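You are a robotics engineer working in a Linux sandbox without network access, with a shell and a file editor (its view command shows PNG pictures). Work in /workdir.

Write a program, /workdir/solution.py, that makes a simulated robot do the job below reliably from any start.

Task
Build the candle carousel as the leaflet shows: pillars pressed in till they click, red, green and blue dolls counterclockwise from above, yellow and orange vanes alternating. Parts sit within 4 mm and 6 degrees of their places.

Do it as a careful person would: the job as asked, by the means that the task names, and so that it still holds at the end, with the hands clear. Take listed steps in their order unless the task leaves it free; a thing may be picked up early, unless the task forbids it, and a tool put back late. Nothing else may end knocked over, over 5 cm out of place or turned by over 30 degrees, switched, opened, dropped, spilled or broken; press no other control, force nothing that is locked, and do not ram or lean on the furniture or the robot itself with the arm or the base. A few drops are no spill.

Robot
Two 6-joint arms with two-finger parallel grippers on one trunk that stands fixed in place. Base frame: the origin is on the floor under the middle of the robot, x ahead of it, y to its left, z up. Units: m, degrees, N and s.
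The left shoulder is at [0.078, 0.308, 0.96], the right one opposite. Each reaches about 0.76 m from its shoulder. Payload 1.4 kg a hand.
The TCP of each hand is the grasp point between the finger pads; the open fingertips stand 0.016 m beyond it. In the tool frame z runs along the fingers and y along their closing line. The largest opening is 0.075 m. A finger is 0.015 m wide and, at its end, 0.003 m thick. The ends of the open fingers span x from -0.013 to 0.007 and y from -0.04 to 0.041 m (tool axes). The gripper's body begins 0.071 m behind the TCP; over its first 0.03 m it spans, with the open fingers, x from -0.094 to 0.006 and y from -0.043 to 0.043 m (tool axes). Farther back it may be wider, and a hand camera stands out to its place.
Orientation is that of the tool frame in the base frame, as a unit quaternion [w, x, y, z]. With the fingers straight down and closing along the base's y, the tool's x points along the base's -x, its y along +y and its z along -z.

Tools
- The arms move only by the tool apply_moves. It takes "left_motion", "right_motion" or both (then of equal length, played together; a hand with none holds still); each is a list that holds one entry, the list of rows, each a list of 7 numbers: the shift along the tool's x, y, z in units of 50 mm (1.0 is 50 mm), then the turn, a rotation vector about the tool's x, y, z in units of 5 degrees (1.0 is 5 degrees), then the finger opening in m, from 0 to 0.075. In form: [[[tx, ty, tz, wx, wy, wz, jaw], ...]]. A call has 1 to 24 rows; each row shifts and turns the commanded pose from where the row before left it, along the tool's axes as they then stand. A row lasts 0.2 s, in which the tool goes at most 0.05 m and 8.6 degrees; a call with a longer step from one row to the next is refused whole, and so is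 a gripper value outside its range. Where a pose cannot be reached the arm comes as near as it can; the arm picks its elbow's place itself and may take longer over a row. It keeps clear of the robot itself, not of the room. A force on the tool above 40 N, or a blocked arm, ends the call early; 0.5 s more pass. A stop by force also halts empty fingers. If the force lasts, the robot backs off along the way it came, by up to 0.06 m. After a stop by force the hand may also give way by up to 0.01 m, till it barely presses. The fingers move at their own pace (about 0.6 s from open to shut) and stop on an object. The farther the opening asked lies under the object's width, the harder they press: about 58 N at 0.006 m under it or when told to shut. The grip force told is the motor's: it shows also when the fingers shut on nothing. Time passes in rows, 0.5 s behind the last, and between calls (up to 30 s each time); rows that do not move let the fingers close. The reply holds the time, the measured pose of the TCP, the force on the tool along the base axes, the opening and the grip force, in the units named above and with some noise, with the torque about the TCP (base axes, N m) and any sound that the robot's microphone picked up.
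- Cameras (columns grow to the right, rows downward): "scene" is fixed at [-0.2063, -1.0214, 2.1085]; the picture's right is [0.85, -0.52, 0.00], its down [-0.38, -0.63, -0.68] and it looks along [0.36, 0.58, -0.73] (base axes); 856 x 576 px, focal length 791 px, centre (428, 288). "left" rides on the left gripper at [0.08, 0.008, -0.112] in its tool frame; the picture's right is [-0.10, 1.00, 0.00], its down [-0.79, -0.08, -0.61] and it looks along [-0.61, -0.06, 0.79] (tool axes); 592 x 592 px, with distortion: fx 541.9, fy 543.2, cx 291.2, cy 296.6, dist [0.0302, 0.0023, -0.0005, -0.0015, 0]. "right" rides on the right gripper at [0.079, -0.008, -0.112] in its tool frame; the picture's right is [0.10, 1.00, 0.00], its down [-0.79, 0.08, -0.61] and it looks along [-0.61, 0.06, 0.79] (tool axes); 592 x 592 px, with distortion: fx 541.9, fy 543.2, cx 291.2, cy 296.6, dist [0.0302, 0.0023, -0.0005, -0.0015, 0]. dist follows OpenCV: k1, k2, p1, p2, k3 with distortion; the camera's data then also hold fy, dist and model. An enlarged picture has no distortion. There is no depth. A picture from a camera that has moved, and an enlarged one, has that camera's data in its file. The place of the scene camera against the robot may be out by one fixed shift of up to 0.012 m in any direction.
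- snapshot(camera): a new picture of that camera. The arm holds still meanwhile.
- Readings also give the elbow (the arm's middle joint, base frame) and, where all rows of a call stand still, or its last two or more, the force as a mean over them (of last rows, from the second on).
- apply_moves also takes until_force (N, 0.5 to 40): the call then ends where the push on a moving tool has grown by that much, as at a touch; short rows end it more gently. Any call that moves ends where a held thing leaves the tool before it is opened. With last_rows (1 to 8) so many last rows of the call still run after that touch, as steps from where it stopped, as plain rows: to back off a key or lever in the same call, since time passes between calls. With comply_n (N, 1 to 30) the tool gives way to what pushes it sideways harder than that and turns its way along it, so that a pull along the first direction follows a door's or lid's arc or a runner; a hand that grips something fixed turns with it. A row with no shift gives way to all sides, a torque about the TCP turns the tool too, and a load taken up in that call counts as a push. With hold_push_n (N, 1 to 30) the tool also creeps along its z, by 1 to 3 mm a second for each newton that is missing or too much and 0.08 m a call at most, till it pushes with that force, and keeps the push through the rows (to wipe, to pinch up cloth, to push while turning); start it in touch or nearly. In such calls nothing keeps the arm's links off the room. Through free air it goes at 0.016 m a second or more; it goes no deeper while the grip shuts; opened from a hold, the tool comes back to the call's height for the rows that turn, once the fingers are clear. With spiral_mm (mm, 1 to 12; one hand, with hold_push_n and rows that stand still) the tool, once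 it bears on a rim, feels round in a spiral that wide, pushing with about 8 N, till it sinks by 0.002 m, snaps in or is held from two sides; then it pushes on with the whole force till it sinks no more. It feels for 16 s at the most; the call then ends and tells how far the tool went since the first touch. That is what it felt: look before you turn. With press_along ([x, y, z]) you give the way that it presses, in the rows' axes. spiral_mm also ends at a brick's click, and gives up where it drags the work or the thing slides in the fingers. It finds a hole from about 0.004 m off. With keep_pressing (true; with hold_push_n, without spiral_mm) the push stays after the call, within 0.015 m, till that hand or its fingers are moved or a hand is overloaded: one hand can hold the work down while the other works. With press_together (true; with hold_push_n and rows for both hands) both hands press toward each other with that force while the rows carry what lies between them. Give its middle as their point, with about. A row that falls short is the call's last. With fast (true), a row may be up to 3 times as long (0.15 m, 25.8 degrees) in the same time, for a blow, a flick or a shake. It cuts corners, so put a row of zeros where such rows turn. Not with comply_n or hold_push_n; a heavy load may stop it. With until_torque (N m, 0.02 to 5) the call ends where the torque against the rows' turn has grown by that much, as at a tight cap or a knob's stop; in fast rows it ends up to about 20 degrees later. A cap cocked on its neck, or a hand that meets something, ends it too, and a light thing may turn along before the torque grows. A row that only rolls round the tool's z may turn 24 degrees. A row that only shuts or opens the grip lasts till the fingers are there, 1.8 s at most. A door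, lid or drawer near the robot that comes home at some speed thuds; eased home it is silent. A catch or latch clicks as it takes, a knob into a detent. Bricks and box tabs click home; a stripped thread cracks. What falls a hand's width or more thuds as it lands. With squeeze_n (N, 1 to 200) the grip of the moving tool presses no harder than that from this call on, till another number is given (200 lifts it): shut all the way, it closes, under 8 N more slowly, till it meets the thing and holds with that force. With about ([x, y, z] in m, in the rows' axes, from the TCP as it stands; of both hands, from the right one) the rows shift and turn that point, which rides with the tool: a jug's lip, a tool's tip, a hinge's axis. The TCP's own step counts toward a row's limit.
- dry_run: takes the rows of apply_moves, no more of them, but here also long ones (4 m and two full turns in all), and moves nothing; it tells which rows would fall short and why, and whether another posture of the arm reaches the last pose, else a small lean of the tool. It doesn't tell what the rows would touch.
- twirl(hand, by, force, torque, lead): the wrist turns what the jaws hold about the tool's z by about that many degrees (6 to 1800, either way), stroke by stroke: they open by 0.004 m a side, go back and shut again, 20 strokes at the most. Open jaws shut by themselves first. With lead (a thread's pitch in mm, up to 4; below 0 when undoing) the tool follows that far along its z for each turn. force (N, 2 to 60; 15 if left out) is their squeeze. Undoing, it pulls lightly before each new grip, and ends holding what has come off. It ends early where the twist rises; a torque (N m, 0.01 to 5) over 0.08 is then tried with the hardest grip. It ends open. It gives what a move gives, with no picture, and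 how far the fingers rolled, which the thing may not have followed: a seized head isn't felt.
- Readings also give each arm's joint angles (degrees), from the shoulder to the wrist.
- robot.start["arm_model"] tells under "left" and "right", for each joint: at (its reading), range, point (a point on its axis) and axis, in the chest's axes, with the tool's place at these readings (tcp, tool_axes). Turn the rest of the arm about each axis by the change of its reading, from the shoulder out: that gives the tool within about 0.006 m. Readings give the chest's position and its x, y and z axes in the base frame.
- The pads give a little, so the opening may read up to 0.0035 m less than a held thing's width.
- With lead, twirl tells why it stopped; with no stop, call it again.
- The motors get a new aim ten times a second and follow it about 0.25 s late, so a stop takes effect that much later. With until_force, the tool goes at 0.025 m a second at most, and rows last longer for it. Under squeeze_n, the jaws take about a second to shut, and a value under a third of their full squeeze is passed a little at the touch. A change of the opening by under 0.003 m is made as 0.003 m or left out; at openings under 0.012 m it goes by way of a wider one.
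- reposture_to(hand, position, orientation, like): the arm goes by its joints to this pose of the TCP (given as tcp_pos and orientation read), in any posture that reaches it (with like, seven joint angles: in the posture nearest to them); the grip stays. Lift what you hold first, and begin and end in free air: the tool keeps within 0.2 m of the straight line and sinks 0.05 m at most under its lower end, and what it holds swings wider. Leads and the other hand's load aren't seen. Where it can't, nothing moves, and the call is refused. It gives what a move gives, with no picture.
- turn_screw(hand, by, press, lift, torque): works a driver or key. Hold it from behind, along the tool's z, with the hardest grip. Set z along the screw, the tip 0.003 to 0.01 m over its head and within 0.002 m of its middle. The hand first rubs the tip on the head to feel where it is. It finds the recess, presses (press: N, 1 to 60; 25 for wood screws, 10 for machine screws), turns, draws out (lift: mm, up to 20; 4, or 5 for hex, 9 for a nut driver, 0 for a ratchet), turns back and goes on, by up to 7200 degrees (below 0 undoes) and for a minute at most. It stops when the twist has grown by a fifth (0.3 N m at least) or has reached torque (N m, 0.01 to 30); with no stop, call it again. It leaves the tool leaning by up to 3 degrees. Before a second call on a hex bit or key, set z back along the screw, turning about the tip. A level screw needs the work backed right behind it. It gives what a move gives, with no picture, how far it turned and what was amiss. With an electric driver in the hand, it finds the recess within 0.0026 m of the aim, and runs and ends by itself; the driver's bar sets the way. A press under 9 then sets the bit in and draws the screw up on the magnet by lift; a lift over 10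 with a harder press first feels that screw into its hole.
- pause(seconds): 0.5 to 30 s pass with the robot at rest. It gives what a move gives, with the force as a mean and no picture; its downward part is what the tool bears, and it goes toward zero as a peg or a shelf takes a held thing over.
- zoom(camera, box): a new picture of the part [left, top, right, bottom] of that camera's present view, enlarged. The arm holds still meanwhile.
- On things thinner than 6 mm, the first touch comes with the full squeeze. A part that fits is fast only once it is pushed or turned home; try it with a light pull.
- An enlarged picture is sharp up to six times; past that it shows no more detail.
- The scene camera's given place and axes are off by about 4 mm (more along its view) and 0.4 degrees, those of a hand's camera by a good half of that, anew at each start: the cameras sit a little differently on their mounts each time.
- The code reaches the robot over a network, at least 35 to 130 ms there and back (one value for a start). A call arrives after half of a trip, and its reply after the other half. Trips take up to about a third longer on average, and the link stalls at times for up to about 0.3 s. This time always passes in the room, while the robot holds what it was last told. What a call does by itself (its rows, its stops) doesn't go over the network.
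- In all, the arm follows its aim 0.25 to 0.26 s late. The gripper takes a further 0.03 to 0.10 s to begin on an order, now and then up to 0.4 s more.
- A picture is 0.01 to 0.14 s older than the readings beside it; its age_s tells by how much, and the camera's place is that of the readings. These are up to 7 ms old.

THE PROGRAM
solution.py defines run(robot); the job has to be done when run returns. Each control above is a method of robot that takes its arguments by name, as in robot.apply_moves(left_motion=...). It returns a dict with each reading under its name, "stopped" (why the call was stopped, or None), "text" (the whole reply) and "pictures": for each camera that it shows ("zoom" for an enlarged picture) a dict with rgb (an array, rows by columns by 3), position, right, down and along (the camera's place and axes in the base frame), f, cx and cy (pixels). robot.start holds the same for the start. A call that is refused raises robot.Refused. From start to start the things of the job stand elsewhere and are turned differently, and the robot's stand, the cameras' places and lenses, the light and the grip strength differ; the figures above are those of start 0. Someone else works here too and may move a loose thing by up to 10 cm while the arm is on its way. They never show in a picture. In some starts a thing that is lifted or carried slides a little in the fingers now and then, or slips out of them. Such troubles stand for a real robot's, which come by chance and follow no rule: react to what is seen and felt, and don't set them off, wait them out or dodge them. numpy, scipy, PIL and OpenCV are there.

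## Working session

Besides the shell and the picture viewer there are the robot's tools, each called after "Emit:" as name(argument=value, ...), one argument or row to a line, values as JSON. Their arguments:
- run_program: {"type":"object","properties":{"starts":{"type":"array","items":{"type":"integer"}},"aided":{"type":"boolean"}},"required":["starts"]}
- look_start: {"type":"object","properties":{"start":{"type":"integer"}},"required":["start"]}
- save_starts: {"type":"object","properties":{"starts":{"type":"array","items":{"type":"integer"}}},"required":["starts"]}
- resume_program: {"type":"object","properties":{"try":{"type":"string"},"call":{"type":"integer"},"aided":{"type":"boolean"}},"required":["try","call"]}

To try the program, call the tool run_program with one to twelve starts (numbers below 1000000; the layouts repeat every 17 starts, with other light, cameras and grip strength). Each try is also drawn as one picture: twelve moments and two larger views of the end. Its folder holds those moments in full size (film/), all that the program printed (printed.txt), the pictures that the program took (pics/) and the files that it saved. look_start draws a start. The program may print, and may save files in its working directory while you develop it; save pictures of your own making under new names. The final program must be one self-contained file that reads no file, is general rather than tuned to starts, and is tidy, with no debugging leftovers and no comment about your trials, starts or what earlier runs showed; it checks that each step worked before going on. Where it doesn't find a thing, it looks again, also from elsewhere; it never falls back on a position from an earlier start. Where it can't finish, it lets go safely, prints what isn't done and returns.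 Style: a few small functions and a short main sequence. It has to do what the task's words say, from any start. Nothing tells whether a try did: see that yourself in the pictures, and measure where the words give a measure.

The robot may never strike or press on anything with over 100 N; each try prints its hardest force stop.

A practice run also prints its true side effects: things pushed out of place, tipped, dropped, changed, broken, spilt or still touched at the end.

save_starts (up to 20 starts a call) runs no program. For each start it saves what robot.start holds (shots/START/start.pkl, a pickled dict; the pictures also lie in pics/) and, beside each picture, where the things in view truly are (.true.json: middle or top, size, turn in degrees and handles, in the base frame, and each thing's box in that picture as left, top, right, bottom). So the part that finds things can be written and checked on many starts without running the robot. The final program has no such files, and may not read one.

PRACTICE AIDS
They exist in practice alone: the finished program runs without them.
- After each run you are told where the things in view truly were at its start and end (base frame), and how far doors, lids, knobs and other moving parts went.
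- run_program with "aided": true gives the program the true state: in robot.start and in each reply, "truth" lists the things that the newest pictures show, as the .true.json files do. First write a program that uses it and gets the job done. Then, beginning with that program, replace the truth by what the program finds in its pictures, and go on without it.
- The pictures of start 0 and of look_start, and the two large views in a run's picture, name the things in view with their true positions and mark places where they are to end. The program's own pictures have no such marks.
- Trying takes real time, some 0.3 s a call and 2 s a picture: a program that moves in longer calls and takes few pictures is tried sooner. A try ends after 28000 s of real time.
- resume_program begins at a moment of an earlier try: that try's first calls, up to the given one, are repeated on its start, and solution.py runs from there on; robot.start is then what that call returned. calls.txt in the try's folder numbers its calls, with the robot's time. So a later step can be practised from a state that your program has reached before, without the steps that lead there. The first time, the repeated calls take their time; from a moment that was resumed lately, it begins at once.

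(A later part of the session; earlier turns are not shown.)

```bash
cd /workdir; cat src/c_world.py src/e_kit.py
```

```text
# ---------------------------------------------------------------- what is known, and how well

class Node:
    """A frame that hangs on another one, with six error terms in the filter."""

    def __init__(self, world, parent=None, local=np.eye(4), spread=np.zeros(6)):
        self.world, self.terms = world, slice(6 * len(world.nodes), 6 * len(world.nodes) + 6)
        world.nodes.append(self)
        world.cov = np.pad(world.cov, (0, 6))
        self.hang(parent, local, spread)

    def hang(self, parent, local, spread):
        """Starts anew at this pose on the parent, forgetting what was known."""
        self.parent, self.local = parent, local
        self.world.cov[self.terms], self.world.cov[:, self.terms] = 0, 0
        self.loosen(spread)

    def loosen(self, spread):
        self.world.cov[self.terms, self.terms] += np.diag(np.square(spread))

    def correct(self, step):
        self.local = self.local @ pose(step[:3], step[3:])

    @property
    def frame(self):
        return self.local if self.parent is None else self.parent.frame @ self.local

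    @property
    def place(self):
        return self.frame[:3, 3]

    def twists(self, about):
        """How each error term of the filter shifts and turns this frame, seen at a point."""
        out = np.zeros((6, len(self.world.cov))) if self.parent is None else self.parent.twists(about)
        frame = self.frame
        axes = frame[:3, :3]
        out[:3, self.terms] = np.c_[axes, np.cross(axes.T, about - frame[:3, 3]).T]
        out[3:, self.terms] = np.c_[np.zeros((3, 3)), axes]
        return out

    def hangs_on(self, node):
        return self is node or (self.parent is not None and self.parent.hangs_on(node))


def spread(across, height=0.0, lean=0.0, yaw=0.0):
    """Six standard deviations, from millimetres and degrees."""
    return np.array([across * MM, across * MM, height * MM, lean * DEG, lean * DEG, yaw * DEG])


class Thing(Node):
    """A node with a shape. It counts in pictures and plans once it has been found. Its drift is how far it may lie
    from its rest in a seat or rack; with no rest, how far it may shift from one picture to the next."""

    def __init__(self, world, name, shape, parent=None, local=np.eye(4), drift=np.zeros(6)):
        super().__init__(world)
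        self.name, self.shape = name, shape
        self.settle(parent, local, drift)
        self.found = self.built_in = False
        self.tried = []  # tool poses from which it was to be taken before
        self.spun = 0  # degrees either way by which it may have turned unseen
        world.things.append(self)

    def settle(self, parent, local, drift):
        """From now on it lies at this pose: on a thing, in a hand or, with no parent, on the table."""
        self.hang(parent, local, drift)
        self.drift, self.rest = drift, local if isinstance(parent, Thing) else None

    def shake(self, share):
        """Makes ready for a new picture. Of a thing at rest, only how it is turned is remembered."""
        drift = self.drift * share
        if self.rest is not None:
            play = slice(self.terms.start, self.terms.stop - 1)
            self.world.cov[play], self.world.cov[:, play], drift[:5] = 0, 0, self.drift[:5]
            self.local = self.rest @ pose(turn=UP * yaw_of(inv(self.rest) @ self.local))
        self.loosen(drift)

    def lose(self):
        """From now on this thing, with all that it carries, has to be looked for on the table."""
        self.settle(None, pose([*self.place[:2], TABLE], UP * yaw_of(self.frame)), spread(1, yaw=0.5))
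        self.built_in = False
        for member in self.family():
            member.found = False

    def family(self):
        return [thing for thing in self.world.things if thing.hangs_on(self)]

    def root(self):
        """The thing on the table or in a hand that carries this one."""
        return self.parent.root() if isinstance(self.parent, Thing) else self


class World:
    def __init__(self):
        self.nodes, self.things, self.cov = [], [], np.zeros((0, 0))

    def correct(self, step):
        for node in self.nodes:
            if step[node.terms].any():
                node.correct(step[node.terms])

    def narrow(self, terms, error):
        """Takes it as known that these sums of error terms are 0, give or take so much."""
        shared = terms @ self.cov
        self.cov -= shared.T @ np.linalg.solve(shared @ terms.T + error ** 2 * np.eye(len(terms)), shared)

    def save(self):
        return self.cov.copy(), [node.local for node in self.nodes]

    def restore(self, saved):
        self.cov = saved[0].copy()
        for node, local in zip(self.nodes, saved[1]):
            node.local = local


# ---------------------------------------------------------------- seeing

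SHADE = np.array([-0.04, 0, -0.066])  # round this point of the hand, things are too dark to show their colour


class View:
    """One picture, and the fitting of shapes to it."""

    def __init__(self, picture, camera):
        self.camera, self.world = camera, camera.world
        self.focal, self.centre = picture["f"], np.array([picture["cx"], picture["cy"]])
        rgb = np.ascontiguousarray(picture["rgb"], np.uint8)
        self.size = np.array(rgb.shape[1::-1])
        if "dist" in picture:
            lens, ideal = (np.array([[self.focal, 0, self.centre[0]], [0, fy, self.centre[1]], [0, 0, 1]])
                           for fy in (picture.get("fy", self.focal), self.focal))
            maps = cv2.initUndistortRectifyMap(lens, np.array(picture["dist"], float), None, ideal,
                                               rgb.shape[1::-1], cv2.CV_32FC1)
            rgb = cv2.remap(rgb, *maps, cv2.INTER_CUBIC, borderMode=cv2.BORDER_REPLICATE)
        even = rgb * camera.gains
        even += np.clip((rgb - np.float32(235)) / 15, 0, 1) * (even.max(2, keepdims=True) - even)  # a full channel may be brighter
        self.rgb = cv2.GaussianBlur(np.minimum(even, 1), (0, 0), 0.8)
        self.lab = cv2.cvtColor(self.rgb, cv2.COLOR_RGB2Lab) * np.float32([0.7, 1, 1])
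        hue, saturation, value = cv2.split(cv2.cvtColor(self.rgb, cv2.COLOR_RGB2HSV))
        likeness = [np.exp(-0.5 * (wrap(hue - mean, 360) / width) ** 4) * np.clip((saturation - least) / 0.15 + 0.5, 0, 1)
                    for mean, width, least in filter(None, COLOURS.values())]
        likeness += [np.clip((0.22 - saturation) / 0.1, 0, 1) * np.clip(value / 0.2 - 2, 0, 1)] + [np.ones_like(hue)] * 2
        self.likeness, self.blurred = np.dstack([np.uint8(255 * share) for share in likeness]), {}

    def project(self, points, frame=None):
        seen = carry(inv(self.camera.frame) if frame is None else frame, points)
        return self.centre + self.focal * seen[..., :2] / np.maximum(seen[..., 2:], 0.01)

    def hidden(self, points, pixels, things, owner=None):
        """Which of these points lie behind one of the things."""
        out, eye = np.zeros(len(points), bool), self.camera.frame
        for thing in things if len(points) else []:
            frame = thing.frame
            to_eye, to_thing = inv(eye) @ frame, inv(frame)
            margin = -0.2 * MM if thing is owner else 0.6 * MM
            for corners, planes in thing.shape.hulls:
                outline = self.project(corners, to_eye)
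                near = np.flatnonzero(~out & (pixels > outline.min(0) - 4).all(1) & (pixels < outline.max(0) + 4).all(1))
                if len(near):
                    start = planes[:, :3] @ carry(to_thing, eye[:3, 3]) + planes[:, 3] - margin
                    slope = carry(to_thing, points[near]) @ planes[:, :3].T + planes[:, 3] - margin - start
                    cross = -start / np.where(slope == 0, 1e-12, slope)
                    enter, leave = np.where(slope < 0, cross, 0).max(1), np.where(slope >= 0, cross, 1).min(1)
                    out[near] = (enter < leave) & ((leave < 1) | (thing is not owner))
        return out

    def outline(self, thing):
        """Visible edge points of a thing: their places, outward normals in the picture, colours and weights."""
        shape, frame = thing.shape, thing.frame
        to_eye = inv(self.camera.frame) @ frame
        sight = inv(to_eye)[:3, 3] - shape.points
        first, second = (sight * shape.first).sum(1) > 0, (sight * shape.second).sum(1) > 0
        border = np.where(shape.drawn, first, first != second)
        keep = np.flatnonzero(border | (shape.sharp & first & second))
        pixels = self.project(shape.points[keep], to_eye)
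        tangents = self.project(shape.points[keep] + shape.steps[keep], to_eye) - pixels
        inside = ((pixels > 5) & (pixels < self.size - 6)).all(1) & (carry(to_eye, shape.points[keep])[:, 2] > 0.03)
        spaced = np.diff(np.cumsum(np.linalg.norm(tangents, axis=1) * inside) // 3, prepend=0) > 0
        keep, pixels, tangents = keep[spaced], pixels[spaced], tangents[spaced]
        outward = shape.second[keep] + shape.first[keep] * ~shape.drawn[keep, None]
        normals = unit(tangents[:, ::-1] * [1, -1])
        normals *= np.sign((normals * (self.project(shape.points[keep] + outward * MM, to_eye) - pixels)).sum(1))[:, None]
        points = carry(frame, shape.points[keep])
        shown = ~self.hidden(points, pixels, [other for other in self.world.things if other.found or other is thing], thing)
        keep = keep[shown]
        weights = np.where(border[keep], 1, 0.4) * np.where(shape.colour[keep] == layer("dull"), 0.3, 1)
        shades = [carry(other.frame, SHADE) for other in self.world.things if other.name == "palm"]
        shaded = np.linalg.norm(points[shown][:, None] - shades, axis=2).min(1) < 0.075
        return points[shown], normals[shown], np.where(shaded, layer("any"), shape.colour[keep]), weights

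    def tint(self, thing):
        """How much more yellow than orange a thing looks."""
        points, normals, _, _ = self.outline(thing)
        x, y = (self.project(points) - 2 * normals + 0.5).astype(int).T
        return np.sum(self.likeness[y, x, layer("yellow")] / 255 - self.likeness[y, x, layer("orange")] / 255)

    def shows(self, things):
        """The share of these things that lies in the picture and is not behind the hand."""
        points = np.vstack([carry(thing.frame, thing.shape.skin[::7]) for thing in things])
        pixels = self.project(points)
        hand = [thing for thing in self.world.things if thing.parent is self.camera.parent and thing not in things]
        return (((pixels > 0) & (pixels < self.size)).all(1) & ~self.hidden(points, pixels, hand)).mean()

    def leverage(self, points, normals, about):
        """How far a twist about a point moves these edge points along their normals, in pixels."""
        eye = self.camera.frame
        seen = carry(inv(eye), points)
        push = np.c_[normals, -(normals * seen[:, :2]).sum(1) / seen[:, 2]] * self.focal / seen[:, 2:] @ eye[:3, :3].T
        return np.c_[push, np.cross(points - about, push)]

    def contrast(self, pixels, normals, colours, reach):
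        """From 0 to 1: how much each place looks like an edge with the right colour inside it."""
        if reach not in self.blurred:
            self.blurred[reach] = [cv2.GaussianBlur(image, (0, 0), reach / 2.5).reshape(self.size.prod(), -1)
                                   for image in (self.lab, self.likeness)]
        lab, likeness = self.blurred[reach]
        inner, outer = (np.clip(pixels + side * reach * normals + 0.5, 0, self.size - 1).astype(int) @ [1, self.size[0]]
                        for side in (-1, 1))
        step = lab.take(inner, 0) - lab.take(outer, 0)
        step = np.einsum("...i,...i", step, step)
        return step / (step + 60) * (0.1 + 0.9 / 255 * likeness[inner, colours])

    def search(self, edges, about, cov):
        """The twist, within this covariance, that lays the edges best on the picture: coarse to fine."""
        random = np.random.default_rng(0)
        pick = random.permutation(len(edges[0]))[:110]
        points, normals, colours, weights = (column[pick] for column in edges)
        values, vectors = np.linalg.eigh(cov)
        root = vectors * np.sqrt(np.maximum(values, 0))
        _, sigma, turn = np.linalg.svd(self.leverage(points, normals, about) @ root / len(points) ** 0.5, False)
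        root, sigma = root @ turn.T, sigma + 1e-9
        size = np.linalg.norm(self.project(points).std(0))
        reach = 1.5
        while np.maximum(1, 5 * sigma / reach).prod() > 1000 and reach < size / 5:
            reach *= 2
        tries = random.uniform(-2.8, 2.8, (int(np.clip(3 * np.maximum(1, 5 * sigma / reach).prod(), 200, 40000)), 6))
        tries[0] = 0
        eye = inv(self.camera.frame)
        while True:
            tries *= sigma > reach / 6
            scores = -0.003 * (tries ** 2).sum(1)
            for k in range(0, len(tries), 2000):
                twists = tries[k:k + 2000] @ root.T
                moved = (points - about) @ Rotation.from_rotvec(-twists[:, 3:]).as_matrix() + (about + twists[:, None, :3])
                scores[k:k + 2000] += self.contrast(self.project(moved, eye), normals, colours, reach) @ weights / weights.sum()
            best = tries[np.argsort(-scores)[:40]]
            if reach <= 1.5 and (len(tries) == 800 or sigma[0] < 2):
                return root @ best[0]
            tries = np.vstack([best, np.repeat(best, 19, 0) + random.normal(size=(760, 6)) * np.minimum(0.4 * reach / sigma, 0.8)])
            reach = max(1.5, reach / 2)

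    def snap(self, pixels, normals, colours, reach):
        """The offset along each normal to the nearest good edge in the picture, and that edge's strength."""
        offsets = np.arange(-reach - 1.5, reach + 1.6, 0.5)
        lines = pixels[:, None] + offsets[:, None] * normals[:, None]
        profile = sum(cv2.remap(self.lab, np.float32(lines + k * normals[:, None, ::-1] * [1, -1]), None, cv2.INTER_LINEAR,
                                borderMode=cv2.BORDER_REPLICATE) for k in (-1.5, 0, 1.5)) / 3
        slope = np.linalg.norm(profile[:, 4:] - profile[:, :-4], axis=2)
        left, middle, right = slope[:, :-2], slope[:, 1:-1], slope[:, 2:]
        peaks = np.where((middle >= left) & (middle > right), middle, 0)
        inner = np.clip(lines[:, 3:-3] - 2 * normals[:, None] + 0.5, 0, self.size - 1).astype(int)
        peaks *= 0.3 + 0.7 / 255 * self.likeness[inner[..., 1], inner[..., 0], colours[:, None]]
        at = np.arange(len(pixels)), (np.sqrt(peaks) * np.exp(-(offsets[3:-3] / reach) ** 2)).argmax(1)
        fine = 0.25 * (right - left)[at] / np.maximum((2 * middle - left - right)[at], 1e-6)
        return offsets[3:-3][at[1]] + np.clip(fine, -0.5, 0.5), peaks[at]

    def relative(self, thing, about):
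        return thing.twists(about) - self.camera.twists(about)

    def fit(self, thing, least=0.5, group=None, within=spread(30, 30, 90, 90)):
        """Corrects the filter by the thing's outline. Gives the share of it that was seen (None if out of view).

        The shapes are not exact: so an outline may swell or shrink a little, and it tells the distance but roughly.
        """
        world, group = self.world, group or [thing]
        edges = [np.concatenate(column) for column in zip(*map(self.outline, group))]
        if edges[3].sum() < 14:
            return None
        before, about = world.save(), edges[0].mean(0)
        relative, sight = self.relative(thing, about), np.r_[about - self.camera.place, 0, 0, 0]
        cov = relative @ world.cov @ relative.T + np.diag(spread(0.15, 0.15, 0.15, 0.15) ** 2) + np.outer(sight, sight) * 0.004 ** 2
        gain = world.cov @ relative.T @ np.linalg.inv(cov)
        coarse = self.search(edges, about, np.linalg.inv(np.linalg.inv(cov) + np.diag(within ** -2)))
        for member in (member for member in group if member.parent not in group):
            member.correct(np.linalg.solve(member.twists(about)[:, member.terms], coarse))
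        points, normals, colours, weights = (np.concatenate(column) for column in zip(*map(self.outline, group)))
        world.restore(before)
        if weights.sum() < 10:
            return 0.0
        pixels, lever = self.project(points), np.c_[self.leverage(points, normals, about + coarse[:3]), np.ones(len(points))]
        swell = np.hypot(0.4, 0.15 * MM * self.focal / np.linalg.norm(sight))
        prior, twist = np.linalg.inv(block_diag(cov, swell ** 2)), np.zeros(7)
        for reach in (4, 3, 3, 2, 2, 2):
            offsets, strength = self.snap(pixels + normals * (lever @ twist)[:, None], normals, colours, reach)
            trust = weights * strength ** 2 / (strength ** 2 + 9) / (1 + (2.5 * offsets / reach) ** 2) ** 2
            trust /= 1 + trust.sum() / 40  # neighbouring points err alike
            known = lever.T * trust @ lever + prior
            twist = np.linalg.solve(known, lever.T * trust @ (offsets + lever @ twist) - prior[:, :6] @ coarse)
        match = self.contrast(pixels + normals * (lever @ twist)[:, None], normals, colours, 1.5)
        share = np.sqrt(match * np.exp(-(offsets / 1.3) ** 2)) * (strength > 0) @ weights / weights.sum()
        if share >= least:
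            world.correct(gain @ (coarse + twist[:6]))
            world.cov -= gain @ (cov - np.linalg.inv(known)[:6, :6]) @ gain.T
        return share

    def spin(self, thing, most):
        """Turns a round thing, by so many degrees at most, so that its holes lie where the picture shows them."""
        shape, angles = thing.shape, np.radians(np.arange(-most, most))
        frames = np.array([inv(self.camera.frame) @ thing.frame @ pose(turn=UP * angle) for angle in angles])
        pixels, ahead = (self.project(points @ frames[:, :3, :3].transpose(0, 2, 1) + frames[:, None, :3, 3], np.eye(4))
                         for points in (shape.points[shape.drawn], (shape.points + shape.second * MM)[shape.drawn]))
        sight = np.linalg.inv(frames)[:, None, :3, 3] - shape.points[shape.drawn]
        shown = ((pixels > 0) & (pixels < self.size)).all(2) & ((sight * shape.first[shape.drawn]).sum(2) > 0)
        scores = (self.contrast(pixels, unit(ahead - pixels), shape.colour[shape.drawn], 3) - 0.15) * shown
        thing.correct(np.r_[np.zeros(5), angles[scores.sum(1).argmax()]])

    def blobs(self, colour, height, radius, least):
        """Places over the table where this colour fills a circle so much more than the ring round it, best first."""
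        cell = max(radius / 7, 2.5)
        xs, ys = (np.arange(*span, cell * MM) for span in WORK_AREA)
        places = np.dstack([*np.meshgrid(xs, ys), np.full((len(ys), len(xs)), TABLE + height * MM)])
        plan = cv2.remap(np.float32(self.likeness[..., layer(colour)]) / 255,
                         np.float32(self.project(places)), None, cv2.INTER_LINEAR)
        distance = np.hypot(*np.mgrid[-12:13, -12:13]) * cell / radius
        circle, around = distance < 1, (distance > 1.2) & (distance < 1.6)
        score = cv2.filter2D(plan, -1, circle / circle.sum() - around / around.sum(), borderType=cv2.BORDER_CONSTANT)
        score = cv2.GaussianBlur(score, (0, 0), 1)
        peaks = (score == cv2.dilate(score, np.ones((15, 15)))) & (score > least)
        return places[peaks][np.argsort(-score[peaks])]




# ---------------------------------------------------------------- finding the parts

HAND = "finger", "palm", "camera"


class Loose(Thing):
    """A thing that stands on the table, and the patch of colour by which it is picked out."""

    def __init__(self, world, name, shape, patch, yaws=(0,), period=None, slip=8, ahead=0):
        super().__init__(world, name, shape)
        self.patch, self.yaws, self.period, self.slip, self.ahead = patch, yaws, period, slip, ahead
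        self.drift = spread(1, yaw=0.5 * bool(period or len(yaws) > 1))


class Kit:
    """The robot's arms and all the parts."""

    def __init__(self, robot):
        world = self.world = World()
        self.arms = self.left, self.right = Arm(world, robot, "left"), Arm(world, robot, "right")
        self.left.other, self.right.other = self.right, self.left
        turns = np.array([0, -20, 20, -40, 40, -60, 60, -80, 80])
        self.base = Loose(world, "base", BASE, ("wood", 20, 100, 0.55), [-90], 180, 25)
        self.holder = Loose(world, "holder", HOLDER, ("white", 34, 55, 0.4), turns - 90, slip=12)
        self.rack = Loose(world, "rack", RACK, ("vane", 35, 100, 0.1), turns[:5], slip=40, ahead=50)
        self.bridge = Loose(world, "bridge", BRIDGE, ("green", 15, 40, 0.3), turns - 90, slip=35)
        self.hub = Loose(world, "hub", HUB, ("wood", 16, 39, 0.55), period=60)
        self.dolls = [Loose(world, colour + " doll", doll_shape(colour), (colour, 26, 18, 0.35)) for colour in ("red", "green", "blue")]
        self.lights = [Loose(world, "tea light", LIGHT, ("white", 15, 18, 0.4), slip=4) for _ in range(4)]
        self.turntable = Thing(world, "turntable", TURNTABLE, self.holder, spot(0, 0, HOLDER_TOP), spread(0.3, 0.4, 0.4))
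        self.pillars = [Thing(world, "pillar", PILLAR, self.holder, spot(x, 0, HOLDER_TOP), spread(0.4, 0.4, 0.7)) for x in (150, 95)]
        self.vanes = [Thing(world, "vane", vane_shape("vane"), self.rack, spot(0, y, RACK_TOP) @ pose(turn=[0, DEG, 0]),
                            spread(0.4, 0.4, 1, 1)) for y in range(125, -126, -50)]
        self.tints = np.zeros(6)

    def missing(self):
        return [thing for thing in self.world.things if thing.parent is None and not thing.found]


def candidates(view, thing):
    """Places in a picture that have the thing's colour and that no other known thing accounts for."""
    places, eye = view.blobs(*thing.patch), view.camera.place
    ground = eye + (places - eye) * (TABLE + 2 * MM - eye[2]) / (places[:, 2:] - eye[2])
    others = [other for other in view.world.things if other.found and not other.hangs_on(thing)]
    return places[~view.hidden(ground, view.project(ground), others)]


def guesses(view, thing, near):
    """Frames at which to look for a loose thing, each with how far it may lie from there."""
    places = [place for place in candidates(view, thing)
              if near is None or np.linalg.norm((place - near)[:2]) < 0.13 + thing.ahead * MM]
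    known = thing.place.any()
    yaws = [yaw_of(thing.frame)] if known and len(thing.family()) > 1 else np.radians(thing.yaws)
    frames = [(pose([*place[:2], TABLE], UP * yaw) @ spot(-thing.ahead, 0, 0), thing.slip) for yaw in yaws for place in places[:3]]
    return frames + [(pose([*thing.place[:2], TABLE], UP * yaw_of(thing.frame)), 40)] * int(known and thing.slip > 10)


def seek(view, thing, near=None):
    """Looks for a loose thing anywhere in a picture, or within a hand's width of a place."""
    world, family = view.world, thing.family()
    least = 0.62 if len(family) == 1 else 0.52 if thing.place.any() else 0.58
    before, known, best = world.save(), thing.found, (least, None)
    for member in family:
        member.found = True
    for frame, slip in guesses(view, thing, near):
        world.restore(before)
        thing.hang(None, frame, spread(0, 0.1, 0.05) + 100 * thing.drift)
        if view.shows(family) < 0.5 or (view.fit(thing, 0.35, family, spread(slip, slip, 90, 5)) or 0) < 0.35:
            continue
        if thing.period and len(family) == 1:
            view.spin(thing, thing.period / 2)
        thing.loosen(3 * thing.drift)
        share = view.fit(thing, 0.35, family) or 0
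        if share > best[0] and view.shows(family) > 0.65:
            best = share, world.save()
        if best[0] > 0.7:
            break
    world.restore(best[1] or before)
    for member in family:
        member.found = known or best[1] is not None
    return best[1] is not None


def track(view, wanted=(), others=None):
    """Fits the wanted things, and before them the others that the picture shows well. Gives the share seen of each."""
    things = [thing for thing in others or view.world.things if thing.found and thing.name not in HAND and thing not in wanted]
    sizes = {thing: view.outline(thing)[3].sum() for thing in things}
    things = [thing for thing in sorted(things, key=sizes.get, reverse=True)
              if sizes[thing] > 100 or (sizes[thing] > 20 and view.shows([thing]) > 0.6)]
    for thing in wanted:
        if thing.spun and view.fit(thing, 0.35):
            view.spin(thing, thing.spun)
            thing.loosen(2 * thing.drift + spread(0, yaw=1))
            thing.spun = 0
    return {thing: view.fit(thing, 0.5 if thing in wanted else 0.55) or 0 for thing in things + list(wanted)}


def lookout(arm, x, y):
    """A tool pose high over this place, looking outward from the shoulder and as steeply down as the arm allows."""
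    shoulder = arm.chain.points[0]
    frames = np.array([tool_pose([x, y, 1.01], np.arctan2(y - shoulder[1], x - shoulder[0]), tilt * DEG) for tilt in range(4, 50, 2)])
    return frames[arm.posture(frames)[1].argmax()]


def survey(kit):
    """Looks over the table from above until every part is found."""
    elsewhere = np.random.default_rng().uniform(-0.025, 0.025, (3, 2)) + [(0.41, 0.2), (0.38, 0.45), (0.27, 0.23)]
    for places in ([(0.38, 0.12), (0.43, 0.32), (0.26, 0.32)], elsewhere):
        for arm in [arm for arm in kit.arms if not arm.held]:
            for x, y in places:
                travel(arm, lookout(arm, x, arm.sign * y))
                view = arm.view()
                view.fit(arm.fingers[0], 0.65, arm.fingers)
                track(view)
                for thing in kit.missing():
                    if isinstance(thing, Loose):
                        seek(view, thing)
                kit.tints += [view.tint(vane) if vane.found else 0 for vane in kit.vanes]
        if not kit.missing() and (np.abs(kit.tints) > 20).sum() >= 5:
            return
    raise Failed("not found: " + ", ".join(thing.name for thing in kit.missing()))
```

```bash
cd /workdir; cat src/g_hand.py
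```

```text
# ---------------------------------------------------------------- handling

def refit(view, thing, least):
    """Fits a thing that is not quite as expected, allowing it and the hand that holds it ever more to have shifted."""
    tries = []
    for wider in (0, 3, 8):
        before = view.world.save()
        thing.loosen(thing.drift * wider)
        if isinstance(thing.parent, Arm):
            thing.parent.loosen(SLACK * wider / 4)
        tries.append(((view.fit(thing, least) or 0) - 0.01 * wider, view.world.save()))
        view.world.restore(before)
    share, state = max(tries, key=lambda entry: entry[0])
    if share > least:
        view.world.restore(state)
    return share > least


def look(arm, *wanted, close=None):
    """Takes a picture, and with the other hand one of a point from close, and fits what they show. The wanted things
    may have shifted; each must be seen. Gives the first picture."""
    if arm.held and arm.gap < grip_of(arm.held).width - 6 * MM:
        raise Failed("the %s slipped out of the fingers" % arm.held.name)
    for thing in arm.world.things:
        thing.shake(1 if thing in wanted or thing is wanted[0].root() else 0.1)
    views, unseen = [], set(wanted)
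    for eye, point, others in [(arm, None, None), (arm.other, close, wanted[0].root().family())][:1 + (close is not None)]:
        eye.shake(np.full(6, 0.85))
        view = eye.view(point)
        views.append(view)
        shares = track(view, wanted, others)
        for thing in wanted:
            plain = view.outline(thing)[3].sum() > 60 and (others or thing is arm.held)
            if shares[thing] >= 0.5 or plain and refit(view, thing, 0.45):
                unseen.discard(thing)
    for thing in filter(unseen.__contains__, wanted):
        if not any([refit(view, thing, 0.3 if thing is arm.held else 0.42) for view in views]):
            miss(views[0], thing)
    return views[0]


def miss(view, thing):
    """Deals with a thing that is not where it was: it or its carrier may have been moved a little, or be lost."""
    root = thing.root()
    if root is not thing and refit(view, root, 0.55):
        root = thing
    elif root.parent is None and isinstance(root, Loose) and seek(view, root, root.place) and refit(view, thing, 0.42):
        return
    if not isinstance(root.parent, Arm):
        root.lose()
    raise Failed("the %s is not where it should be" % thing.name)


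def park(arm, point=None):
    """Takes an idle hand out of the way, to where its camera looks at this point of the carousel."""
    crowded = point is not None and arm.sign * point[1] > 0.05 and point[2] < TABLE + 0.05
    eye = np.array([0.21, 0.46, 1.0] if crowded else [0.24, 0.38, 1.07]) * [1, arm.sign, 1]
    way = (WORK_SPOT if point is None else point) - eye
    frame = tool_pose(0 * UP, np.arctan2(way[1], way[0]), np.arctan2(np.hypot(*way[:2]), -way[2]) - 23 * DEG)
    off = np.linalg.norm(arm.camera.place - eye)
    if arm.held:
        travel(arm, lookout(arm, 0.42, arm.sign * 0.3))
    elif off > 0.13 or point is not None and (off > 0.05 or frame[:3, 2] @ arm.frame[:3, 2] < np.cos(5 * DEG)):
        travel(arm, shifted(frame, eye - carry(frame, arm.mount[:3, 3])), OPEN)


def reach(arm, part, grip, hold):
    """Brings the open hand round a part, looking on the way. If it ends too far off, it draws back and comes anew."""
    def station(back):
        return part.frame @ hold @ spot(0, 0, -back)

    park(arm.other)
    arm.jaw = grip.opening
    travel(arm, station(60))
    near_enough, expected = np.clip((grip.opening - grip.width) / 4, 1.5 * MM, 3 * MM), part.place
    look(arm, part)
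    for count, backs in enumerate([(40, 26), (12,)] + [(0,)] * 5):
        if np.linalg.norm(part.place - expected) > 0.02:
            raise Failed("the %s has moved" % part.name)
        if count > 2:
            arm.glide(station(15), step=0.003)
        arm.glide(*map(station, backs), step=0.003 + backs[-1] * 1e-4)
        look(arm, part)
        log('   miss', (inv(station(0)) @ arm.frame)[:3, 3] / MM, rotvec((inv(station(0)) @ arm.frame)[:3, :3]) / DEG, 'z %.1f' % ((arm.place[2] - station(0)[2, 3]) / MM))
        off = (arm.place - station(0)[:3, 3]) / max(1, count / 3.3)
        if np.linalg.norm(off) < near_enough and abs(off[2]) < 1.6 * MM:
            return
    raise Failed("the fingers do not get round the " + part.name)


def grab(arm, part, grip):
    """Shuts the fingers on a part."""
    arm.set_jaw(0, squeeze_n=grip.squeeze)
    log('   gap %.1f' % (arm.gap / MM))
    if not -4 * MM < arm.gap - grip.width < 2.5 * MM:
        arm.set_jaw(grip.opening)
        raise Failed("the fingers missed the " + part.name)


def rock_out(arm, height):
    """Lifts with a rocking wrist, so that a tenon does not jam in its slot."""
    rows = np.arange(int(height / (0.55 * MM)))
    postures = np.linspace(arm.true, arm.chain.inverse(shifted(arm.frame, UP * height), arm.true)[0], len(rows))
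    postures[:, 4] += 0.9 * DEG * np.sin(rows * np.pi / 4)
    arm.follow(postures[1:], 0)


def pick(arm, part, hold):
    """Takes a part and lifts it clear; from then on it rides with the tool."""
    grip, rack = grip_of(part), part.parent if part.parent and part.parent.shape is RACK else None
    part.tried.append(part.frame @ hold)
    reach(arm, part, grip, hold)
    local, keyed = inv(arm.frame) @ part.frame, len(grip.holds) < 3
    grab(arm, part, grip)
    local[1, 3] = 0
    start = arm.frame
    arm.held, arm.clicked, arm.source = part, False, (start, part.parent, part.local, part.drift)
    part.settle(arm, local, spread(0.3, 0.3, 0.4, 0.4 * keyed))
    part.loosen(3.3 * part.drift)
    if rack:
        rock_out(arm, grip.depth + 0.002)
    else:
        arm.glide(shifted(start, UP * (grip.depth + 0.002)), step=0.003, force=0)
    arm.glide(shifted(start, UP * (grip.depth + HOVER)), force=0)
    arm.friction.forget(5)
    view = look(arm, part)
    if rack and not refit(view, rack, 0.52) and put_back(arm):
        raise Failed("the rack came along with the " + part.name)


def put_back(arm, margin=6 * MM):
    """Lowers the held part to where it was taken. Lets go if it gets there, else lifts it again; tells which."""
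    part, above, (start, *lay) = arm.held, arm.frame, arm.source
    arm.glide(start, step=0.003, force=2)
    if arm.place[2] > start[2, 3] + margin:
        arm.glide(above, force=0)
        return False
    part.settle(*lay)
    part.root().loosen(4 * part.root().drift)
    let_go(arm, grip_of(part))
    return True


def let_go(arm, grip):
    """Opens the hand and draws it back."""
    arm.held = None
    arm.set_jaw(grip.opening)
    arm.glide(arm.frame @ spot(0, 0, -15), arm.frame @ BACK, step=0.006)


def drag(arm, thing, way, force=0):
    """Takes a thing that the hand holds or touches through these frames, without lifting it."""
    local, movable, gap = inv(thing.frame) @ arm.frame, thing.parent is None, arm.gap
    if arm.glide(*(frame @ local for frame in way), step=0.008, force=force) and arm.gap > gap - 2 * MM:
        behind = np.clip(arm.chain.inverse(way[-1] @ local, arm.true)[0] - arm.true, -2.5 * DEG, 2.5 * DEG)
        arm.follow([arm.true + behind * share for share in (1, 1.4, 1.8)], force)
    moved = inv(thing.frame) @ arm.frame @ inv(local)
    thing.correct(np.r_[moved[:2, 3] * movable, 0, 0, 0, yaw_of(moved)])
    thing.loosen(spread(10 * movable, yaw=6))
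    thing.spun = 40 * (thing.shape in (BASE, TURNTABLE) and len(thing.family()) == 1)


def stroke(kit, thing, grip, goal):
    """Slides or turns a thing toward this frame, as far as one hold allows. A grip with no squeeze only pushes."""
    arm, hold, way = choose_stroke(kit, thing, grip, way_of(thing, goal))
    reach(arm, thing, grip, hold)
    if grip.squeeze:
        grab(arm, thing, grip)
    drag(arm, thing, way, 4 * (thing is kit.base))
    let_go(arm, grip)
    look(arm, thing)


def steer(kit, thing, grip, goal):
    """Slides or turns a thing, stroke by stroke, to about this frame."""
    for _ in range(7):
        off = inv(thing.frame) @ way_of(thing, goal)[-1]
        log('  left to go', off[:3, 3] / MM, yaw_of(off) / DEG)
        if np.linalg.norm(off[:3, 3]) < 0.013 and abs(yaw_of(off)) < 7 * DEG:
            return
        stroke(kit, thing, grip, goal)
    raise Failed("the %s does not go where it is wanted" % thing.name)


# ---------------------------------------------------------------- putting in

class Seat:
    """The place of a part on its owner. With no period (degrees) the part may face any way. It has to be lined up to
    within the slack (mm) where it meets the rim, and then lies within the play. With a guide, the rim is the shoulder
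    of that shaft, which lies by the free way (mm) below its tip."""

    def __init__(self, owner, local, period=None, slack=0.5, play=spread(0.5, 0.3, 0.5, 0.3), guide=None, free=0, clicks=False):
        self.owner, self.local, self.period, self.play, self.guide = owner, local, period and period * DEG, play, guide
        self.slack, self.free, self.clicks = slack * MM, free * MM, clicks
        self.turns = np.array([spot(0, 0, 0, yaw) for yaw in range(0, 360, period or 12)])

    @property
    def frame(self):
        return self.owner.frame @ self.local

    def facing(self, frame):
        """The seat, turned by whole periods (or freely) so that it faces most like this frame."""
        turn = yaw_of(inv(self.frame) @ frame)
        return self.frame @ pose(turn=UP * (turn - wrap(turn, self.period) if self.period else turn))

    def height(self, part):
        return (inv(self.frame) @ part.frame)[2, 3]

    def rim(self, part):
        return grip_of(part).depth - self.free

    def mouth(self, part):
        """The frame of the part as it meets the rim."""
        frame = shifted(self.facing(part.frame), UP * self.rim(part))
        if self.guide:
            frame[:2, 3] = carry(self.guide.frame, UP * SHAFT_TOP * MM)[:2]
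        return frame

    def look(self, arm, part):
        look(arm, self.guide or self.owner, part, close=self.mouth(part)[:3, 3])

    def holds(self, part):
        """Whether the part sits well here."""
        off = inv(self.facing(part.frame)) @ part.frame
        log('   sits', off[:3, 3] / MM, rotvec(off[:3, :3]) / DEG)
        return np.linalg.norm(off[:3, 3]) < 3.2 * MM and np.linalg.norm(rotvec(off[:3, :3])) < 5 * DEG


def landing(arm, part, goal):
    """The turns of the shoulder and the two wrist bends that land the foot of a held part as at the goal frame, and
    by how much it lands aside if either bend is left out."""
    foot, turns = UP * part.shape.points[:, 2].min(), np.zeros(6)
    for _ in range(3):
        frame, jacobian = arm.chain.forward(arm.true + turns)
        point = carry(frame @ part.local, foot)
        lever = jacobian[:3] + np.cross(jacobian[3:].T, point - frame[:3, 3]).T
        turns[[1, 3, 4]] += np.linalg.solve(lever[:, [1, 3, 4]], carry(goal, foot) - point)
    return turns, np.linalg.norm(lever - np.outer(lever[:, 1], lever[2] / lever[2, 1]), axis=0) * np.abs(turns)


def dip(arm, turn, force=None):
    """Lowers or raises the tool by the shoulder alone: the other joints stay stuck, so the way is known exactly."""
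    arm.follow([arm.true + SHOULDER * part for part in np.linspace(0, turn, 2 + int(abs(turn) / (0.35 * DEG)))[1:]], force)


def line_up(arm, part, seat, aside):
    """Brings a held part close over its seat, so that a dip of the shoulder lands it there. Gives that dip."""
    for count in range(22):
        seat.look(arm, part)
        goal = shifted(seat.mouth(part), aside)
        if np.linalg.norm((goal[:3, 3] - part.place)[:2]) > 0.025:
            raise Failed("the seat of the %s has moved" % part.name)
        turns, misses = landing(arm, part, goal)
        posture = arm.chain.inverse(goal @ inv(part.local), arm.true)[0]
        crooked = np.linalg.norm(rotvec((inv(goal) @ arm.chain.forward(arm.true + turns)[0] @ part.local)[:3, :3]))
        over = part.place[2] - goal[2, 3] - seat.free
        log('   hover', (inv(goal) @ part.frame)[:3, 3] / MM, 'crooked %.1f' % (crooked / DEG), 'turns', np.round(turns / DEG, 2).tolist(), misses[3:5] / MM)
        if crooked > (1 if seat.free else 1.5) * DEG or over > 14 * MM:
            arm.nudge(posture - arm.true - SHOULDER * (seat.free + 7 * MM) / -arm.chain.forward(posture)[1][2, 1])
        elif misses.max() < seat.slack * (1 + count / 15):
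            break
        elif over < 2 * MM:
            dip(arm, -0.8 * DEG)
        else:
            arm.nudge(turns * (misses > 0.7 * seat.slack))
    return turns[1]


def wriggle(arm, goal, force):
    """Presses toward a tool pose while the wrist goes round in small circles."""
    centre = arm.chain.inverse(goal, arm.true)[0] - (arm.true - arm.q) + arm.friction.lead(SHOULDER) + arm.bear(force, arm.q)
    angles = np.arange(13) * np.pi / 3
    size = (1.6 + 0.9 * np.sin(angles / 4)) * DEG
    circle = np.outer(size * np.cos(angles), np.eye(6)[3]) + np.outer(size * np.sin(angles), np.eye(6)[4])
    arm.send([*(centre + circle), centre, centre])


def ease_in(arm, part, seat, aside):
    """Lowers a held part into its seat. Tells whether it got there."""
    dip(arm, line_up(arm, part, seat, aside) + 1.3 * DEG, 0)
    log('   dipped', (inv(seat.frame) @ part.frame)[:3, 3] / MM)
    for attempt in range(4):
        seat.look(arm, part)
        log('   seen', (inv(seat.frame) @ part.frame)[:3, 3] / MM, rotvec((inv(seat.facing(part.frame)) @ part.frame)[:3, :3]) / DEG)
        if seat.height(part) < (5 if seat.clicks else 1.8) * MM:
            return True
        if seat.height(part) > seat.rim(part) - 1 * MM or attempt == 3:
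            return False
        goal = seat.facing(part.frame) @ inv(part.local)
        if attempt:
            wriggle(arm, goal, 3)
        else:
            arm.glide(goal, step=0.003, force=3)


def press_home(arm, part):
    for force in (12, 20, 27, 33, 33):
        if not arm.clicked:
            arm.follow([arm.true], force)
            log('   pressed', force, arm.clicked, part.place / MM)
    if not arm.clicked:
        raise Failed("the %s did not click" % part.name)


def next_aim(seat, misses):
    """Where the opening most likely lies from where it seems to be, after the part has met the rim at these places."""
    scale, places = 1.7 * seat.slack, box(np.arange(-15, 16) / 5, np.arange(-15, 16) / 5, [0])
    odds = np.exp(-0.5 * (places ** 2).sum(1))
    for place in misses:
        odds *= 1 - 0.8 * np.exp(-((places - place / scale) ** 2).sum(1))
    return scale * places[odds.argmax()]


def put_in(arm, part, seat):
    """Carries a held part to its seat and puts it in. After a miss it lifts the part and aims a little differently."""
    grip, holds, misses = grip_of(part), seat.turns @ inv(part.local), []
    choice = best_of(ease(arm, part, seat.frame, grip, holds, BRUSHING - MM))
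    if choice is None:
        raise Failed("the seat of the %s is out of reach" % part.name)
    park(arm.other, seat.mouth(part)[:3, 3])
    travel(arm, shifted(seat.frame @ holds[choice], UP * (grip.depth + HOVER)))
    part.loosen(3 * part.drift)
    for _ in range(12):
        if ease_in(arm, part, seat, next_aim(seat, misses)):
            return seat.clicks and press_home(arm, part)
        misses.append((part.place - seat.mouth(part)[:3, 3]) * [1, 1, 0])
        dip(arm, (grip.depth + 0.007 - seat.height(part)) / arm.chain.forward(arm.q)[1][2, 1])
    raise Failed("the %s did not go in" % part.name)


def leave(arm, part, seat):
    """Lets go of a part in its seat and checks how it sits."""
    part.hang(seat.owner, inv(seat.owner.frame) @ seat.facing(part.frame), seat.play * 2)
    part.drift, part.spun = seat.play, {TURNTABLE: 60, HUB: 30}.get(part.shape, 0)
    let_go(arm, grip_of(part))
    seat.look(arm, part)
    if not seat.holds(part):
        raise Failed("the %s does not sit well" % part.name)
    part.built_in, part.rest = True, seat.local


def fetch(kit, parts, seat):
    """Takes one of these like parts for the seat, first of all one that sits badly there. Gives the arm and the part."""
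    for arm in kit.arms:
        if arm.held in parts:
            return arm, arm.held
    parts = [part for part in parts if not part.built_in]
    parts = [part for part in parts if part.parent is seat.owner] or parts
    grasp = choose_grasp(kit, parts, seat) or choose_grasp(kit, parts, seat, BRUSHING)
    if grasp is None:
        raise Failed("no grasp for the " + parts[0].name)
    pick(*grasp)
    return grasp[:2]


def install(kit, parts, seat):
    arm, part = fetch(kit, parts, seat)
    put_in(arm, part, seat)
    leave(arm, part, seat)
```

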